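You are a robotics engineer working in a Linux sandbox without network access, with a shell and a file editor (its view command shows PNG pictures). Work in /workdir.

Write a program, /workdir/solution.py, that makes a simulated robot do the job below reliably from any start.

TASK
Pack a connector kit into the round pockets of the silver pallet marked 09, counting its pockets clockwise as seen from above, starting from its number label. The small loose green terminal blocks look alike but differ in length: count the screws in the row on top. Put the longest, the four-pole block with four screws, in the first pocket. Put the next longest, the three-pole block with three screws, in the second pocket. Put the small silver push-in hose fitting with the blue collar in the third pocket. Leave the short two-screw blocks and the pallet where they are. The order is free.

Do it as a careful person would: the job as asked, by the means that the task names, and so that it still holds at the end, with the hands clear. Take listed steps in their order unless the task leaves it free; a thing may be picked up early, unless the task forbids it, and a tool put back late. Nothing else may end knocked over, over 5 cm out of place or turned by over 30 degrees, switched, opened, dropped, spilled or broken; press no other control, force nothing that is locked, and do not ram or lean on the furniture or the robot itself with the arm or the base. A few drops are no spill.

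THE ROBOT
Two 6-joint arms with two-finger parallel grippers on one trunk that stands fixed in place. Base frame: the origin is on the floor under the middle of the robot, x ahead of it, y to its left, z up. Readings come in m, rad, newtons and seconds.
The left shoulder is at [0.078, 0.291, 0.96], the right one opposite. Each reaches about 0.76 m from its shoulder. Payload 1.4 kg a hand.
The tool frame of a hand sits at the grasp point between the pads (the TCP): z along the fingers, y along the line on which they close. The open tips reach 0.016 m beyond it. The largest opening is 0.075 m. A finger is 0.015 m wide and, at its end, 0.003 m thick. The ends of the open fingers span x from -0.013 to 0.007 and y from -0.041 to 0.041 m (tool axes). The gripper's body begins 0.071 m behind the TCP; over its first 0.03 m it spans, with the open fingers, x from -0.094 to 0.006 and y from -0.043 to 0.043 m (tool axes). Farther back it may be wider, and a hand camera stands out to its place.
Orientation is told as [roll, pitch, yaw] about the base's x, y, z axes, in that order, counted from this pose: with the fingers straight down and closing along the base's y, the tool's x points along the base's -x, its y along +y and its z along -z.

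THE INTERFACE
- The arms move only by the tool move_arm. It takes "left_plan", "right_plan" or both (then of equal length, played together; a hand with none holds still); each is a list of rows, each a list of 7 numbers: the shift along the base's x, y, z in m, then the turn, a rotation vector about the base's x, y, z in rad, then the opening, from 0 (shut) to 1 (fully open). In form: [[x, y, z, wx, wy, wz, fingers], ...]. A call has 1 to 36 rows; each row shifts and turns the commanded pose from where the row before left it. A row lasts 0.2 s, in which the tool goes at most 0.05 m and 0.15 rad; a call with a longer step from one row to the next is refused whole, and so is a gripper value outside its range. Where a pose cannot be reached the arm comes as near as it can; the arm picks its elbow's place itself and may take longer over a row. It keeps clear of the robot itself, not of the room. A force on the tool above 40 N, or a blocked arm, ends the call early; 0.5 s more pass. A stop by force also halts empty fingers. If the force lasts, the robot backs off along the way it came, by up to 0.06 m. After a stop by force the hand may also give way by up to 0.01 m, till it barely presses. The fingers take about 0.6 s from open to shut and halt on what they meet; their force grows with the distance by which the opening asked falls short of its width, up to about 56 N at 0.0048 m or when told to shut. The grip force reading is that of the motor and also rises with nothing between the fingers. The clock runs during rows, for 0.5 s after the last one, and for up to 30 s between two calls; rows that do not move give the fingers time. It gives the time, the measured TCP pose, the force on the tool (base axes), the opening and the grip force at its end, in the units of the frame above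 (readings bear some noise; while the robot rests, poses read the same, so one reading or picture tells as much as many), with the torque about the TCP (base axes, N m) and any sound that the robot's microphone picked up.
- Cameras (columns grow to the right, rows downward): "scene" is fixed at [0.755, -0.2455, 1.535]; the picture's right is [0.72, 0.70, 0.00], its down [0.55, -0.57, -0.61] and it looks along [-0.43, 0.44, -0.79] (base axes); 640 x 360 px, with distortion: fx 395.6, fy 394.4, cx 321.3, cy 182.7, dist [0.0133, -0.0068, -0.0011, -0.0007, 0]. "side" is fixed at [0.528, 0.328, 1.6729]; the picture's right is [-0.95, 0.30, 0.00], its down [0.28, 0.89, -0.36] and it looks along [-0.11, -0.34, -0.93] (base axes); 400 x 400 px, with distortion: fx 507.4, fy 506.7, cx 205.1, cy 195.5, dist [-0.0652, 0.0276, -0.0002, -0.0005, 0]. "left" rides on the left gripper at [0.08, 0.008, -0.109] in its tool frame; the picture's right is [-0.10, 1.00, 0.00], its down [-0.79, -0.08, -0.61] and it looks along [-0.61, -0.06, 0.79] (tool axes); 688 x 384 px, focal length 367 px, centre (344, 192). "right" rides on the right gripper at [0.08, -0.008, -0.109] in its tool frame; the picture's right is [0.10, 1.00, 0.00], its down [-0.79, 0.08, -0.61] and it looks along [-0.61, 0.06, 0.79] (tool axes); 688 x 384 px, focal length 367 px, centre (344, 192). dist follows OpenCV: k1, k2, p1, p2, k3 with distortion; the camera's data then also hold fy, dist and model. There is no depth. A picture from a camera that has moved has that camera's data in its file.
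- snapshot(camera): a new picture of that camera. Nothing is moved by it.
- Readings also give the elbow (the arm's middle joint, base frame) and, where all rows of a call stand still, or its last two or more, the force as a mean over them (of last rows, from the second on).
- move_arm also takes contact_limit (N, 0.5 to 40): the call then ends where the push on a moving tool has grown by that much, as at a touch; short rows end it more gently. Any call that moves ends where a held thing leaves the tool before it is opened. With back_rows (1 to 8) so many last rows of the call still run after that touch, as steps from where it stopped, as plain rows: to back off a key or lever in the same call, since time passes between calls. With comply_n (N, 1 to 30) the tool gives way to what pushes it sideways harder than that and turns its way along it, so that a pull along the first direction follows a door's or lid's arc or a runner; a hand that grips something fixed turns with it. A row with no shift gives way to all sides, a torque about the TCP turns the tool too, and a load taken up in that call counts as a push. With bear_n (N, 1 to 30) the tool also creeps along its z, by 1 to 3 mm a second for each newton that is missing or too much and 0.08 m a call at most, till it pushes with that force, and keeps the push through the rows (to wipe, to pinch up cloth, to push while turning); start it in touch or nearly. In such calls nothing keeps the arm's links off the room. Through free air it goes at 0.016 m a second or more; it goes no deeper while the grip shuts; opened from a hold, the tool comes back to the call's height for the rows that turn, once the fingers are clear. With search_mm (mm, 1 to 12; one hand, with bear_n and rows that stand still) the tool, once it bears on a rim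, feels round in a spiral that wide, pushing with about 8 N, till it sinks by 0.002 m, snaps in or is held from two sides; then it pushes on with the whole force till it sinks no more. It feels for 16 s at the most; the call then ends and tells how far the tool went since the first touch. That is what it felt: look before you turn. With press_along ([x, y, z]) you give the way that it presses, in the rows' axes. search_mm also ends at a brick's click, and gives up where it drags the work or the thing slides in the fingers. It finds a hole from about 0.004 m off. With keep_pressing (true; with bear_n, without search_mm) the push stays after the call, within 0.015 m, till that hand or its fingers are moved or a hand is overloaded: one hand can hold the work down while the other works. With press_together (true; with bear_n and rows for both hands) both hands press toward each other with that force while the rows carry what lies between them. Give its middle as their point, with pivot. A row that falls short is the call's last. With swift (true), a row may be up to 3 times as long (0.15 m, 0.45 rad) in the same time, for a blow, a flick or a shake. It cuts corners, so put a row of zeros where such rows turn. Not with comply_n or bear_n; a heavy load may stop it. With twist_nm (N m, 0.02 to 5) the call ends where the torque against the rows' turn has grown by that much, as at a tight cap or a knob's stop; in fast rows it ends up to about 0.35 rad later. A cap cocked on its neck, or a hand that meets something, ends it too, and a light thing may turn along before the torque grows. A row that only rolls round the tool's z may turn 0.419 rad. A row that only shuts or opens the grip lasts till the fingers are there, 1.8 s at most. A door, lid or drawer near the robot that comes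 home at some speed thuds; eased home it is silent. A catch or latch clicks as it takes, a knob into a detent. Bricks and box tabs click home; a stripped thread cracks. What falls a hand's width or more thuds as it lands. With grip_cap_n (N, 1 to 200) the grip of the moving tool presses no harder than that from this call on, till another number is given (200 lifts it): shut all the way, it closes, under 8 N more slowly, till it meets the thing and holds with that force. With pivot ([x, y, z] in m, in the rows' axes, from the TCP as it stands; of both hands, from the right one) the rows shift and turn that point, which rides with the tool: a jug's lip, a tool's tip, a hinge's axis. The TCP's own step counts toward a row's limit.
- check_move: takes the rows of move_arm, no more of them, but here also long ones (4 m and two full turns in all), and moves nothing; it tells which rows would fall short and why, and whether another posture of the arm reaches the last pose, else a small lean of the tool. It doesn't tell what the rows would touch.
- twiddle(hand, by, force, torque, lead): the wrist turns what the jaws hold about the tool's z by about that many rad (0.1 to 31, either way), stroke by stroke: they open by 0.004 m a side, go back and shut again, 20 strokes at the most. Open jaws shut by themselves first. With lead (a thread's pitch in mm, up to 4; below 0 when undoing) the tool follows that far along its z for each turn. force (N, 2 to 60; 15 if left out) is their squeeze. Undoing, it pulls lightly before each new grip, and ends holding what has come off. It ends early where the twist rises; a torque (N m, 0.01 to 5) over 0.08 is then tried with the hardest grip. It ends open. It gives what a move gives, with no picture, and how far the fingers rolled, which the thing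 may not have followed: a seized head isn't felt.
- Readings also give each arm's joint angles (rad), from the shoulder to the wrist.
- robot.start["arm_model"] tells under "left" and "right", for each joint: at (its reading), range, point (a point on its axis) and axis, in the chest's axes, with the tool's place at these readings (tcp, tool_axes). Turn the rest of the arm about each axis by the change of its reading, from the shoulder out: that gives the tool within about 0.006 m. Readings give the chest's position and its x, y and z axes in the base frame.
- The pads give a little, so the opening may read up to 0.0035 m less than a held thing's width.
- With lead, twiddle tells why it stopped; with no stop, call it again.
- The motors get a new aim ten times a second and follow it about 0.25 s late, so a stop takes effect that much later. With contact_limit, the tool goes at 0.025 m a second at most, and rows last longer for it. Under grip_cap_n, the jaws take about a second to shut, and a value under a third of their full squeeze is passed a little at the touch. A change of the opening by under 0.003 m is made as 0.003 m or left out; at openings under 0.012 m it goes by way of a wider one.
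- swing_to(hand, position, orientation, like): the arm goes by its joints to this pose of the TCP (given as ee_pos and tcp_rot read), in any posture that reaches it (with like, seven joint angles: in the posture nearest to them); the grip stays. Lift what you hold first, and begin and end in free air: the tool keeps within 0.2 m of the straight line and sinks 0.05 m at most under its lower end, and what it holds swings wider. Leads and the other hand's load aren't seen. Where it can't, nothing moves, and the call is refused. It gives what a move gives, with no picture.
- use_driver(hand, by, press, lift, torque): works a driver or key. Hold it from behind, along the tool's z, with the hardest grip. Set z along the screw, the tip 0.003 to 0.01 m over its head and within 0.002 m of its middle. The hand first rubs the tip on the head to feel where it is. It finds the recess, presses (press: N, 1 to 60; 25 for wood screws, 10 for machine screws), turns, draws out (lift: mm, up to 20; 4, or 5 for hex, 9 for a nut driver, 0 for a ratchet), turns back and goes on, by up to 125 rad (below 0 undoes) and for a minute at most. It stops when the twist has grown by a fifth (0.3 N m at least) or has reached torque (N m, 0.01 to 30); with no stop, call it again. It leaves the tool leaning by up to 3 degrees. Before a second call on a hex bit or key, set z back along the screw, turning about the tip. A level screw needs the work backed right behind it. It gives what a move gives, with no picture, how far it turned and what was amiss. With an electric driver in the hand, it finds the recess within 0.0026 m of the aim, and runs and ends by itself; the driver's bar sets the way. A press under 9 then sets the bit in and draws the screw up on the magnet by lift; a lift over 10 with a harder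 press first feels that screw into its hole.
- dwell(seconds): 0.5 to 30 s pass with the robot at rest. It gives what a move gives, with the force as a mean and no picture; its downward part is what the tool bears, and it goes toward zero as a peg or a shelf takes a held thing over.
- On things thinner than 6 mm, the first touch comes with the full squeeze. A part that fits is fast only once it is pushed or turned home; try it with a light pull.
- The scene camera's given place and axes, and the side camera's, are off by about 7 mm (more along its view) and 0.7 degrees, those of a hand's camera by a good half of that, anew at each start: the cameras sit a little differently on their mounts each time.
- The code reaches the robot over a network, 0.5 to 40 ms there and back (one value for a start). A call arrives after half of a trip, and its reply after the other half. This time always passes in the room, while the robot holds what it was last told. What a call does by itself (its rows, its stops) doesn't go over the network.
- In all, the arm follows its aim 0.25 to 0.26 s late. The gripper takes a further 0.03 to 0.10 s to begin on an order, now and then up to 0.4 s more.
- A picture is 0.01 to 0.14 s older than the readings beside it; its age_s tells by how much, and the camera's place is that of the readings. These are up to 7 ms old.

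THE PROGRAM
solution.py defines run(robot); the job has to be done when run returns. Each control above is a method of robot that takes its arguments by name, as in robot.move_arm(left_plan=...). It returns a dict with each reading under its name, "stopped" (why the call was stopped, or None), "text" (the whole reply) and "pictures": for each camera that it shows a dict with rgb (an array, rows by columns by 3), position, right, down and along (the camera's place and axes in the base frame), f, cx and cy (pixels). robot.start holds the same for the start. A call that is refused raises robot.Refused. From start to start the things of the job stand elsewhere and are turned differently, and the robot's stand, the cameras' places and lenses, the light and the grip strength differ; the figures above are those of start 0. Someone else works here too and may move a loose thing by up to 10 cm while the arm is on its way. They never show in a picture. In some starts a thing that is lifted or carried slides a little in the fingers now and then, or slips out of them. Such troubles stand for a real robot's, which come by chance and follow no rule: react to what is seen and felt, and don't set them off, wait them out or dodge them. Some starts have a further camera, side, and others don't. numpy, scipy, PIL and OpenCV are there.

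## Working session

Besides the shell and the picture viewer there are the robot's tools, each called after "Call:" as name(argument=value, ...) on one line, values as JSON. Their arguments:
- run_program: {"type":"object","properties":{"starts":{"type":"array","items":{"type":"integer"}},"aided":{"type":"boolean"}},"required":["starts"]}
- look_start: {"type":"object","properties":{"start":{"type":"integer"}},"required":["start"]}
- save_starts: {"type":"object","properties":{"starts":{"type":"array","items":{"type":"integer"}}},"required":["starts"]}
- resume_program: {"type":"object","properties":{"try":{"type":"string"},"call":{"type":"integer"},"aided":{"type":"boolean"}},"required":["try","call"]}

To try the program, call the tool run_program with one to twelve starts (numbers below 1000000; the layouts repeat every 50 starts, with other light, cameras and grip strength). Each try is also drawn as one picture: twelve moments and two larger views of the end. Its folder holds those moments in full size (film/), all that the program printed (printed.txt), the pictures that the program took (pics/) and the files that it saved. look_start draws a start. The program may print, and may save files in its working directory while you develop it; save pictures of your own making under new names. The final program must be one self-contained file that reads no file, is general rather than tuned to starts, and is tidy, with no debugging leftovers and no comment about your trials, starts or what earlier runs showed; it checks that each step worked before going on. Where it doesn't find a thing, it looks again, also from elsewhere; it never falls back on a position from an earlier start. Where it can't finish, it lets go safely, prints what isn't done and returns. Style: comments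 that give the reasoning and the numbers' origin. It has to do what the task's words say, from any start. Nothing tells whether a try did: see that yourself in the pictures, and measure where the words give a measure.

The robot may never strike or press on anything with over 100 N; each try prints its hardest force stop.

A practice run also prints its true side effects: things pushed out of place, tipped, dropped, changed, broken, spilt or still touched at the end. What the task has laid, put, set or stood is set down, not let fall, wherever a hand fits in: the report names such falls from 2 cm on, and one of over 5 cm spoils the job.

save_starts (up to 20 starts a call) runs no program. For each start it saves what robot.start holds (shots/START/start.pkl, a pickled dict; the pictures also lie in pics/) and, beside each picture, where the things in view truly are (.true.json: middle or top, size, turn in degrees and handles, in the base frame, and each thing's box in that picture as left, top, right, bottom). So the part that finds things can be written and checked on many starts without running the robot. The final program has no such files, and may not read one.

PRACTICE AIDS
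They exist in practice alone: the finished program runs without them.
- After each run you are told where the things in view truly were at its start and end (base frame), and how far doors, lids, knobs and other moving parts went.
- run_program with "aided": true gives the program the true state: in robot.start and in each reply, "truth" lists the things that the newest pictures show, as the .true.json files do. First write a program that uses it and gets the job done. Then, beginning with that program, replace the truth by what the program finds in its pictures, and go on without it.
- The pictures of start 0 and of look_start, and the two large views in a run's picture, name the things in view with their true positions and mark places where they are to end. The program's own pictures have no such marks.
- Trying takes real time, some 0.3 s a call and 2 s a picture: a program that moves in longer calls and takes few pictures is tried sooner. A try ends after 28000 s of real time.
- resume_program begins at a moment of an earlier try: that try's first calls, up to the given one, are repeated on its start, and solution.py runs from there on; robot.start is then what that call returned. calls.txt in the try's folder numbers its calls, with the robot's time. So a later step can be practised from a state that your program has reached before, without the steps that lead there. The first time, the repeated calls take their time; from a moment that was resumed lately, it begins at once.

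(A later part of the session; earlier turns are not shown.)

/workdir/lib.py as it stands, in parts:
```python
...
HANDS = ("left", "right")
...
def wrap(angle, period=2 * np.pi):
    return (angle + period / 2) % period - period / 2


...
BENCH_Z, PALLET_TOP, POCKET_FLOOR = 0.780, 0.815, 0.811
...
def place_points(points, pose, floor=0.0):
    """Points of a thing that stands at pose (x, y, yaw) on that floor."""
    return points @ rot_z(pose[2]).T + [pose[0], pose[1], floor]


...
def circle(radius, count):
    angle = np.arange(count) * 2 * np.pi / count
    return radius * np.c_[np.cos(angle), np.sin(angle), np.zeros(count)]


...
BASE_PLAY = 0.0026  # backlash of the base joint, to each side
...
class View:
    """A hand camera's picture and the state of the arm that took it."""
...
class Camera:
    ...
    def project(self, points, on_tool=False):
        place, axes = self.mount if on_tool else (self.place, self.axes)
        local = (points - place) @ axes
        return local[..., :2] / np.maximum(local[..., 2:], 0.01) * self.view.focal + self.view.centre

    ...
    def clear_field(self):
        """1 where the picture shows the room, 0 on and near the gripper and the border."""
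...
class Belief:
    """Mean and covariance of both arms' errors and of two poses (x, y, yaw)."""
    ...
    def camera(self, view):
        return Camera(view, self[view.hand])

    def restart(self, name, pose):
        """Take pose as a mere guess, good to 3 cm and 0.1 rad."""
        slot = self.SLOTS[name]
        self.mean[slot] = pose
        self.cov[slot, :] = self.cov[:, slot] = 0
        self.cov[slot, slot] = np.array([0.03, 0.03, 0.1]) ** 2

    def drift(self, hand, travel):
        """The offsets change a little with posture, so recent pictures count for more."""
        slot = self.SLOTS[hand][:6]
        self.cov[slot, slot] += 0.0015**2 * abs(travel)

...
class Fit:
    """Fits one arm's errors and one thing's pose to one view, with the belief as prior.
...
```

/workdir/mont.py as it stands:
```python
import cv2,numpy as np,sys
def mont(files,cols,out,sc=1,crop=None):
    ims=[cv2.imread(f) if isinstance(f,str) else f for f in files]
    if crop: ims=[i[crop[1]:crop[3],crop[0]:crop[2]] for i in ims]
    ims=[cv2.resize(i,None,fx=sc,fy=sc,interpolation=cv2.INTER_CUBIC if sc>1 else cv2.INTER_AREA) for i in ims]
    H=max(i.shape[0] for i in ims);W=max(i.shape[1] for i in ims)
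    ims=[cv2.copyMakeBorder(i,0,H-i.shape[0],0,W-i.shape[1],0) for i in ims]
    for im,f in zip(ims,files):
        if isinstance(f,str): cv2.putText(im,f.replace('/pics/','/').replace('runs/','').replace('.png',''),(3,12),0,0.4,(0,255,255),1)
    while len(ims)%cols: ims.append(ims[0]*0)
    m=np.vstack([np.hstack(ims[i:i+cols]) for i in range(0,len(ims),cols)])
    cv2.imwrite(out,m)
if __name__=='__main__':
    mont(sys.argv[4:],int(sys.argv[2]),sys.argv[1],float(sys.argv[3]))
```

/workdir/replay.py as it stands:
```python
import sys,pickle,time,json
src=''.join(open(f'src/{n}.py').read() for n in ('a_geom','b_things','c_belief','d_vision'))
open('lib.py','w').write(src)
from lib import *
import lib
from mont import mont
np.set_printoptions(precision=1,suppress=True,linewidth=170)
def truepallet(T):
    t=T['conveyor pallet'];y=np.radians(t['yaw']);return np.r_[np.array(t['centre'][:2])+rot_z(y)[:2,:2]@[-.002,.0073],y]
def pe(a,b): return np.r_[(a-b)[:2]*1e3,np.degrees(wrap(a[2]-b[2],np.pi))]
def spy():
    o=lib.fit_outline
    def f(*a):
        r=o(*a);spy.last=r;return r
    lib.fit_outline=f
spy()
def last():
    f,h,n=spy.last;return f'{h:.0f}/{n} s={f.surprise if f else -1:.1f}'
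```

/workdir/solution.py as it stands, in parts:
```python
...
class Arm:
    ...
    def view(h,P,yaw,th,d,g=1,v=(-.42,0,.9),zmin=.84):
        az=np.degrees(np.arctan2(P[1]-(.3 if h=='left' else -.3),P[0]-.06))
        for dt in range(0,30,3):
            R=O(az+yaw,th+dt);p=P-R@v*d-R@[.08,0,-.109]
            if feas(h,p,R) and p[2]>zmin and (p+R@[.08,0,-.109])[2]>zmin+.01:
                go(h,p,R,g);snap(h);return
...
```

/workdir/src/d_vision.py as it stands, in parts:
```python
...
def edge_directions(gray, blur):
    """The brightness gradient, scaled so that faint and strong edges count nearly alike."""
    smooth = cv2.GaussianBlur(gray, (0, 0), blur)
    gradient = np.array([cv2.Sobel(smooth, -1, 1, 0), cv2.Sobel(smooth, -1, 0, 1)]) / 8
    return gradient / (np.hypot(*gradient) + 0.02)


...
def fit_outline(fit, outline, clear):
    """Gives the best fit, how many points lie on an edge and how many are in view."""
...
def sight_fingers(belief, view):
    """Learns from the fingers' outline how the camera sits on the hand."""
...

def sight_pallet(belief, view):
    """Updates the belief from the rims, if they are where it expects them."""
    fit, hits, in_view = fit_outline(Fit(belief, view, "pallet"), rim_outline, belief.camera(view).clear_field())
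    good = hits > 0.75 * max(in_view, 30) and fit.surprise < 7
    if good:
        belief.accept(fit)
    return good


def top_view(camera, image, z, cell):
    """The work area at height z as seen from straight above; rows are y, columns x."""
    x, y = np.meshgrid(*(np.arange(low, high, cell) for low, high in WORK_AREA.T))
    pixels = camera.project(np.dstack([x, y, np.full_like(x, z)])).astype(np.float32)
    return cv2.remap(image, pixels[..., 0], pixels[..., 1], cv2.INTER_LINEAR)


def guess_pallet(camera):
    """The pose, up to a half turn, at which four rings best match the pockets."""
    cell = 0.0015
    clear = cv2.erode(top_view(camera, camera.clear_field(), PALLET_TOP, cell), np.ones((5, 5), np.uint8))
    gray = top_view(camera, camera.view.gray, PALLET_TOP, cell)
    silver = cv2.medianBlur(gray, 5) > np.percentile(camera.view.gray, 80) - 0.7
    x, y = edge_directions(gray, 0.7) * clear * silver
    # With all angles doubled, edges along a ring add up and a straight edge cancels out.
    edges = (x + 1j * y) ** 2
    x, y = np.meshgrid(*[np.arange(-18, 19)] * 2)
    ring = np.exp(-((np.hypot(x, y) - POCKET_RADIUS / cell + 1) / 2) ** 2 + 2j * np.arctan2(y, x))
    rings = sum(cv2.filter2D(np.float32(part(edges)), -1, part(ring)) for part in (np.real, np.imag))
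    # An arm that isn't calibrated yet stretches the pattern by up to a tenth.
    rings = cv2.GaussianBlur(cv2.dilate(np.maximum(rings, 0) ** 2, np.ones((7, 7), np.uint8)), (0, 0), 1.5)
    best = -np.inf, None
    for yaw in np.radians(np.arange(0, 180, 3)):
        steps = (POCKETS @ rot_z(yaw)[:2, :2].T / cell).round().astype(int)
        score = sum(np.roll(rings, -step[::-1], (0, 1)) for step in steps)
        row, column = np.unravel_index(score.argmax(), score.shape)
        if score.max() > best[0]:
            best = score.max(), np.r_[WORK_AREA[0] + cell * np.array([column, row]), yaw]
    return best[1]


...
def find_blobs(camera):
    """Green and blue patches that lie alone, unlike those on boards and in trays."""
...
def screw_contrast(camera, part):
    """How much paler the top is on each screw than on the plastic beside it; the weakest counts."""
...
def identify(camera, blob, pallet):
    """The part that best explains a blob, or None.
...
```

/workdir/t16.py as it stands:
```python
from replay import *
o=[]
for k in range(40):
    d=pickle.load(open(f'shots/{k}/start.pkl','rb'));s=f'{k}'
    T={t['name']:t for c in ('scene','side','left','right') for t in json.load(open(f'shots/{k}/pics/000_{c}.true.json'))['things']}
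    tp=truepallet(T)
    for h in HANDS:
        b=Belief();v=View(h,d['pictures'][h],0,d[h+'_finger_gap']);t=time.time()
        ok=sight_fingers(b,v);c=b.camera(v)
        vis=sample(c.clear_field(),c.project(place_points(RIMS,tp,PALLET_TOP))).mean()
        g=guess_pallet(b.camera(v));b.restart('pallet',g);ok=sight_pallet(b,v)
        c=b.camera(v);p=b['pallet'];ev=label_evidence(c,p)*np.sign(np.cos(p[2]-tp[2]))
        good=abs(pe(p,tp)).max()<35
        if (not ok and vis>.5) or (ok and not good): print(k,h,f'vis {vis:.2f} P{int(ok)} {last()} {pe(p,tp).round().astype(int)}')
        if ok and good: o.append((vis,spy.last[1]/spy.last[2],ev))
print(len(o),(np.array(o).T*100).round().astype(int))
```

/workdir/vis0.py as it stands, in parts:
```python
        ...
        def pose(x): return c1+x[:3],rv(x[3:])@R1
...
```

View /workdir/v/a.png

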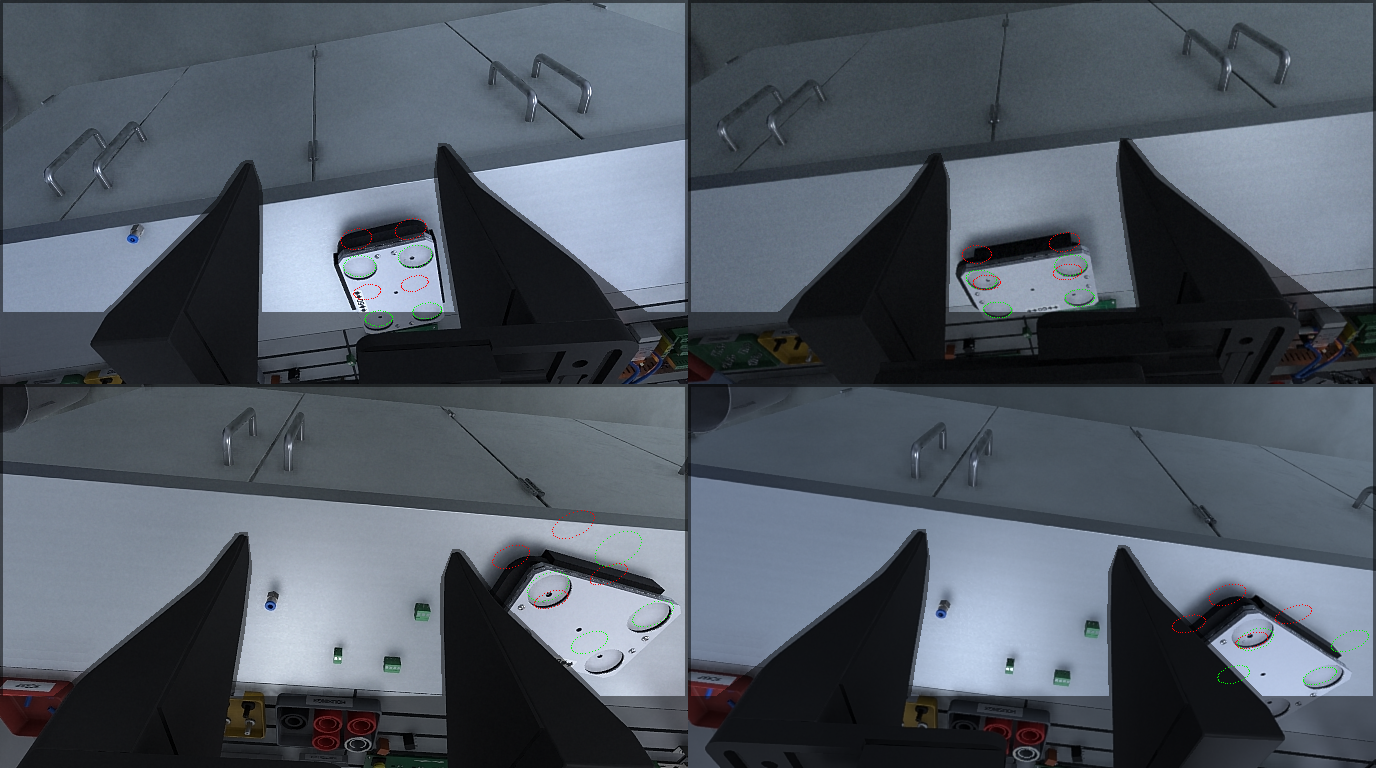

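```bash
cd /workdir && python3 - <<'E'
s=open('src/d_vision.py').read()
s=s.replace('''def sight_pallet(belief, view):
    """Updates the belief from the rims, if they are where it expects them."""
    fit, hits, in_view = fit_outline(Fit(belief, view, "pallet"), rim_outline, belief.camera(view).clear_field())
''','''def silver_field(camera):
    """The clear field less all that is near black: the base's edges would outvote the faint rims."""
    gray = camera.view.gray
    return camera.clear_field() * (cv2.GaussianBlur(gray, (0, 0), 3) > np.percentile(gray, 85) - 0.8)


def sight_pallet(belief, view):
    """Updates the belief from the rims, if they are where it expects them."""
    fit, hits, in_view = fit_outline(Fit(belief, view, "pallet"), rim_outline, silver_field(belief.camera(view)))
''')
s=s.replace('''    clear = cv2.erode(top_view(camera, camera.clear_field(), PALLET_TOP, cell), np.ones((5, 5), np.uint8))
    gray = top_view(camera, camera.view.gray, PALLET_TOP, cell)
    silver = cv2.medianBlur(gray, 5) > np.percentile(camera.view.gray, 80) - 0.7
    x, y = edge_directions(gray, 0.7) * clear * silver
''','''    silver = cv2.erode(top_view(camera, silver_field(camera), PALLET_TOP, cell), np.ones((3, 3), np.uint8))
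    x, y = edge_directions(top_view(camera, camera.view.gray, PALLET_TOP, cell), 0.7) * silver
''')
open('src/d_vision.py','w').write(s)
E
python3 t16.py
cat > t18.py <<'E'
from replay import *
for run in sys.argv[1:]:
    L=pickle.load(open(f'runs/{run}/log.pkl','rb'));T=L['truth'];tp=truepallet(T)
    b=Belief();b.restart('pallet',tp+[.01,-.01,.03]);play={h:0 for h in HANDS};q0={};first={};o=[];qp={}
    for e in L['log']:
        h=e['h'];q=np.array(e['r'][h+'_joint angles'])[[0,1,3,4,5,6]]
        if h in qp: play[h]=np.clip(play[h]+q[0]-qp[h][0],-BASE_PLAY,BASE_PLAY);b.drift(h,q-qp[h])
        qp[h]=q
        if h not in e.get('pics',{}): continue
        v=View(h,e['pics'][h],play[h],e['r'][h+'_finger_gap'])
        if h not in first: first[h]=sight_fingers(b,v)
        ok=sight_pallet(b,v);f,hi,n=spy.last
        o.append(f'{h[0]}{"" if ok else "!"}{hi:.0f}/{n}:{f.surprise if f else 0:.1f}')
    print(run,' '.join(o),pe(b['pallet'],tp));print((b['left']*1e3),(b['right']*1e3))
E
python3 t18.py 004_start9 004_start22
```

```text
2 left vis 0.67 P0 52/119 s=2.1 [-100  -21  -43]
18 right vis 0.57 P0 42/130 s=2.0 [-97  21 -59]
21 right vis 0.78 P0 70/106 s=3.3 [38 80 28]
24 left vis 0.69 P0 30/109 s=2.9 [-86 -35  -5]
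25 left vis 0.50 P0 43/81 s=2.9 [-80  -5  -6]
26 right vis 0.50 P1 68/72 s=3.0 [-55 112  -2]
37 [[ 83  50  91  73  82 100  79  57  90  75  88 100  69  61  88  79  75  93 100 100  74 100  91  56  95  95 100 100  78  71  60 100  50 100 100  77 100]
 [ 99  96  97  95  90  97  89  91 100  97 100  99  98  90  99  91  88  88  98  96  86  88  96  99  99  98  99  99  87  99  99  96  98  94  91  97  98]
 [  0   0 131 126  48  76   0  81 107   0   0 126 147  91 117   0  61  53 105 126  62  43   0   0 135  99 175 117   0 149   0  84 125 111  78   0 116]]
004_start9 l94/118:1.2 l136/137:1.1 l128/129:4.0 l143/144:1.9 l123/123:1.2 l119/119:2.1 l119/120:4.4 l114/114:3.3 l131/131:2.8 l129/129:2.4 l130/130:1.9 l111/111:1.9 l75/87:2.3 l123/130:3.2 l124/126:2.5 l126/126:1.5 l104/113:1.1 l126/127:3.5 l126/126:2.6 l129/129:0.9 l129/129:2.7 l121/121:2.4 l119/119:2.1 l120/120:1.6 l117/131:0.3 l130/130:3.5 l131/131:2.0 l130/130:3.7 l128/128:2.0 l118/119:0.9 l110/112:2.9 l116/116:1.9 l117/118:4.3 l107/108:3.2 l98/98:2.5 l102/102:3.4 r!53/80:3.0 r102/105:2.3 r!21/57:1.8 r100/105:0.6 r62/68:1.1 r101/101:0.9 r114/114:0.9 r120/120:0.7 r118/118:0.9 r101/102:1.3 r100/101:0.8 r101/101:0.9 r60/75:1.4 r53/58:0.9 r65/70:1.6 r76/81:1.2 r69/70:1.0 r64/79:1.2 r64/80:1.5 r!59/79:1.2 r64/78:0.9 r63/80:1.1 r66/82:0.7 r60/77:2.1 r74/86:0.9 r75/79:1.1 r74/84:0.9 r73/75:1.3 r53/69:1.7 r92/93:0.9 r84/86:1.3 r87/88:0.6 r90/91:0.8 r76/78:0.9 r59/64:1.2 r51/58:1.1 [-8.  -2.2 -0.9]
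[ -9.   -5.4  12.9  15.3  10.2 -23.9   3.3  -0.2  -7.4  -1.    8.8   1.9] [-16.8  15.2   0.5  57.5   4.1   1.7  -2.8  -1.8  11.8  -1.3  -0.2   1. ]
004_start22 l!76/116:1.8 l115/116:0.8 l120/121:4.6 l136/138:1.7 l133/134:1.5 l87/91:1.4 l93/104:1.2 l103/113:0.9 l100/110:0.3 l98/108:0.5 l91/101:0.7 l89/100:2.5 l129/142:4.1 l104/104:2.5 l133/133:1.6 l108/112:1.3 l137/138:4.2 l103/104:1.9 l104/105:3.1 l103/105:2.8 l96/98:1.2 l91/94:2.1 l93/95:2.8 l88/90:0.6 l123/125:1.2 l140/141:4.7 l100/105:2.8 l95/120:2.6 l75/77:4.2 l121/124:2.9 l118/122:2.3 l119/124:3.6 l131/137:3.1 l126/130:2.6 l127/130:1.9 l121/125:1.9 r143/144:0.6 r106/112:2.6 r114/115:1.2 r108/108:0.7 r!88/123:1.8 r110/111:0.7 r103/104:0.3 r114/117:0.4 r119/120:0.3 r103/105:0.8 r104/106:0.5 r104/106:0.4 r107/121:1.9 r!79/120:2.3 r137/142:0.6 r98/106:0.8 r123/132:0.6 r107/131:0.9 r100/129:0.7 r111/134:0.6 r107/133:0.8 r115/136:0.8 r105/136:0.9 r105/132:0.7 r123/130:1.5 r115/121:0.9 r105/106:1.5 r71/88:1.5 r138/138:0.7 r77/96:1.1 r82/99:0.6 r!71/100:1.0 r!64/97:1.4 r!53/85:2.8 r!70/104:1.7 r!48/89:3.0 [3.6 0.6 0.1]
[  2.2  -6.4   7.4 -20.8   8.5  -5.4  -0.8  -2.7   2.   -1.3  -3.5  -4.2] [ -0.6   1.5   4.4 -21.6   2.   -9.6   1.6  -3.7  -6.1   2.3  -2.5   0.1]
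```

```bash
cd /workdir && sed -i 's/good = hits > 0.75 \* max(in_view, 30) and fit.surprise < 7/good = hits > 0.6 * max(in_view, 30) and fit.surprise < 7/' src/d_vision.py && cat > t19.py <<'E'
from replay import *
NM={'four-pole terminal block':'four-pole block','three-pole terminal block':'three-pole block','two-pole terminal block':'two-pole block','push-in fitting':'fitting'}
ims=[]
for run in sys.argv[1:]:
    L=pickle.load(open(f'runs/{run}/log.pkl','rb'));T=L['truth'];tp=truepallet(T)
    b=Belief();b.restart('pallet',tp);play=0;first=None;qp=None;h='right';n=0
    for e in L['log'][:-1]:
        q=np.array(e['r'][h+'_joint angles'])[[0,1,3,4,5,6]]
        if qp is not None: play=np.clip(play+q[0]-qp[0],-BASE_PLAY,BASE_PLAY);b.drift(h,q-qp)
        qp=q
        if h not in e.get('pics',{}): continue
        v=View(h,e['pics'][h],play,e['r'][h+'_finger_gap']);n+=1
        if first is None: first=sight_fingers(b,v)
        sight_pallet(b,v)
        c=b.camera(v);s='';t=time.time()
        for bl in find_blobs(c):
            p=identify(c,bl,b['pallet'])
            if p is None: continue
            k=min(NM,key=lambda k:np.linalg.norm(np.array(T[k]['centre'][:2])-p.pose[:2]));d=(p.pose[:2]-T[k]['centre'][:2])*1e3
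            good=NM[k]==p.shape.name and not p.shape.fallen and (p.is_round or abs(wrap(p.pose[2]))<.15)
            s+=f' |{"" if good else "!!"}{p.shape.name[:3]}{"F"*p.shape.fallen} {p.distance*100:.0f} ({d[0]:.0f},{d[1]:.0f})'+(f' {np.degrees(wrap(p.pose[2])):.0f}° {screw_contrast(c,p):.2f}' if p.shape.poles else '')
            if p.distance<.2:
                u=c.project(place_points(p.shape.painted,p.pose,p.floor));x,y=bl.centre.astype(int)
                im=cv2.resize(cv2.copyMakeBorder(e['pics'][h]['rgb'][...,::-1].copy(),40,40,40,40,0)[y:y+80,x:x+80],None,fx=3,fy=3,interpolation=2)
                for a in u: cv2.circle(im,tuple(((a-[x-40,y-40]+.5)*3-.5).round().astype(int).tolist()),1,(0,0,255),-1)
                ims.append(im)
        if n>5 and n%2: print(s,f'{time.time()-t:.1f}s')
mont(ims[::max(1,len(ims)//20)][:24],6,'v/a.png')
E
python3 t19.py 006_start0 006_start3 006_start14
```

```text
 |thr 46 (1,2) 0° 0.19 |two 49 (2,4) -5° 0.21 0.1s
 |two 40 (2,6) 0° 0.33 |thr 40 (1,5) 0° 0.34 |fit 36 (-0,4) 0.1s
 |thr 41 (3,2) 0° 0.14 |two 44 (5,3) 0° 0.19 |fou 47 (4,3) 0° -0.02 |!!fou 67 (138,199) -105° -0.07 |!!two 65 (144,162) -155° 0.08 |!!fou 71 (269,5) -90° -0.02 |fit 37 (1,1) 0.3s
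 |fou 38 (1,1) 0° 0.51 |two 36 (2,1) 0° 0.49 |!!two 55 (141,160) 20° -0.44 0.1s
 |thr 49 (2,4) 0° 0.14 |fit 45 (0,2) 0.1s
 |thr 44 (3,9) -5° 0.18 |fit 40 (1,7) 0.1s
 |thr 45 (1,3) 0° 0.15 |fou 51 (3,5) 0° -0.01 |two 47 (4,5) 0° 0.16 |!!two 71 (142,198) -100° -0.05 |!!two 69 (142,164) -155° 0.05 |fit 40 (-1,2) 0.3sTraceback (most recent call last):
  File "/workdir/t19.py", line 19, in <module>
    k=min(NM,key=lambda k:np.linalg.norm(np.array(T[k]['centre'][:2])-p.pose[:2]));d=(p.pose[:2]-T[k]['centre'][:2])*1e3
  File "/workdir/t19.py", line 19, in <lambda>
    k=min(NM,key=lambda k:np.linalg.norm(np.array(T[k]['centre'][:2])-p.pose[:2]));d=(p.pose[:2]-T[k]['centre'][:2])*1e3
                                                  ~^^^
KeyError: 'two-pole terminal block'
```

View /workdir/v/a.png

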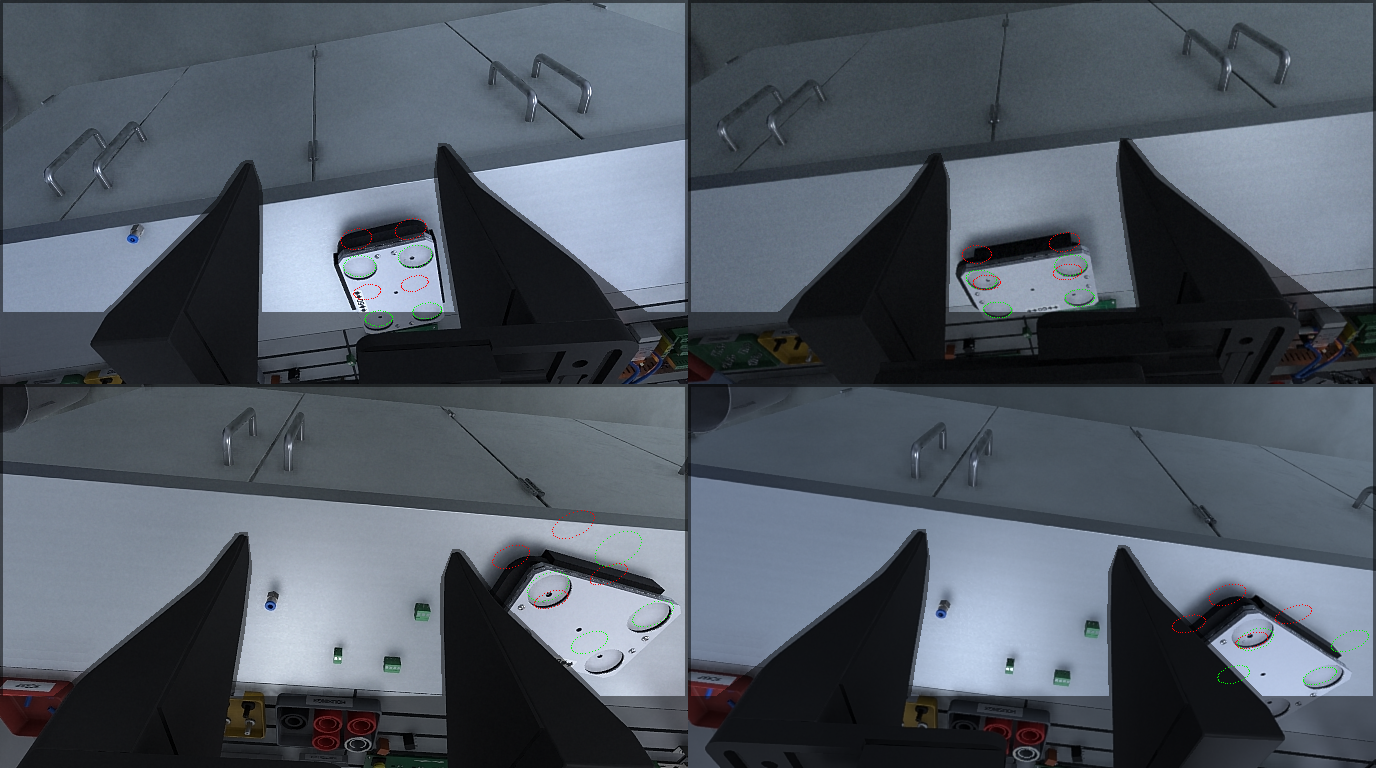

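```bash
cd /workdir && sed -i "s/k=min(NM,key/k=min([k for k in NM if k in T],key/; s/if p.distance<.2:/if p.distance<.3:/" t19.py && python3 t19.py 006_start3 006_start14 006_start21
```

```text
 |thr 22 (11,-3) 0° 0.66 |!!two 26 (-24,46) 0° 0.51 |fou 28 (12,-3) 0° 0.39 |fit 29 (10,-3) 0.1s
 |!!two 20 (-24,47) 0° 0.92 |fou 24 (12,-2) 0° 0.36 |thr 23 (12,-2) 0° 0.23 |!!two 43 (154,153) 20° 0.25 0.1s
 |!!two 20 (-24,47) 0° 0.89 |fou 24 (12,-2) 0° 0.42 |thr 23 (12,-2) 0° 0.26 |!!two 42 (155,154) 20° 0.23 0.1s
 |!!two 31 (9,-5) 5° -0.02 |fit 23 (7,-4) 0.1s
 |!!thr 28 (6,-9) 170° -0.06 |fit 19 (6,-5) 0.1s
 |two 26 (21,8) 0° 0.60 |thr 25 (13,14) 0° 0.31 |fou 28 (22,15) 0° 0.24 |!!two 49 (193,203) 25° 0.06 |fit 24 (15,12) 0.1s
 |two 16 (-1,2) 0° 1.08 |fou 19 (-1,1) 0° 0.36 |thr 19 (0,1) -5° 0.24 |fit 16 (-3,1) 0.1s
 |thr 18 (-1,2) 0° 0.24 |!!two 23 (1,0) -180° 0.44 |!!fou 26 (5,3) -115° -0.18 0.2s
 |two 17 (-1,-2) 0° 0.65 |fou 17 (-1,-1) 0° 0.77 |!!two 34 (145,159) 20° 0.29 |fit 13 (-4,-2) 0.1s
 |thr 25 (-3,0) 0° 0.32 |fou 28 (-2,1) 0° 0.28 |fit 24 (-5,-0) 0.1s
 |two 16 (-3,-26) -5° 0.85 |!!two 21 (-1,-2) 0° 0.04 |fou 21 (-4,-4) 0° 0.17 |fit 18 (-4,-4) 0.1s
 |thr 17 (2,2) 0° 0.36 |!!two 24 (8,8) 0° 0.29 |!!two 21 (1,-25) -180° 0.49 |!!two 45 (165,172) 25° 0.02 |fit 18 (3,2) 0.2s
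 |two 23 (-19,-5) 0° 0.94 |thr 21 (-16,-5) 0° 0.77 |fou 24 (-18,-6) 0° 0.63 0.1s
 |fou 16 (11,19) 0° 0.03 |!!thr 18 (-10,18) -175° 0.16 0.1s
 |!!twoF 14 (33,-51) |!!two 11 (-59,-33) 15° 0.25 |!!fitF 36 (138,78) 0.1s
 |!!two 16 (47,8) 85° 0.13 0.1s
 |two 12 (3,6) 0° 1.27 |!!thr 18 (-25,9) 15° 0.44 |fou 17 (4,11) 0° 0.36 0.1s
 |two 12 (-12,-4) 0° 1.11 |!!two 18 (-29,-7) 15° -0.13 |fou 17 (-12,-8) 0° 0.31 0.1s
 |two 12 (-9,-3) 0° 1.17 |!!two 17 (-26,-7) 15° -0.24 |fou 16 (-10,-7) 0° 0.28 0.1s
 |!!two 10 (8,63) -170° 0.97 |!!twoF 13 (22,-57) |!!fitF 44 (269,1) |!!fitF 33 (109,60) 0.2s
```

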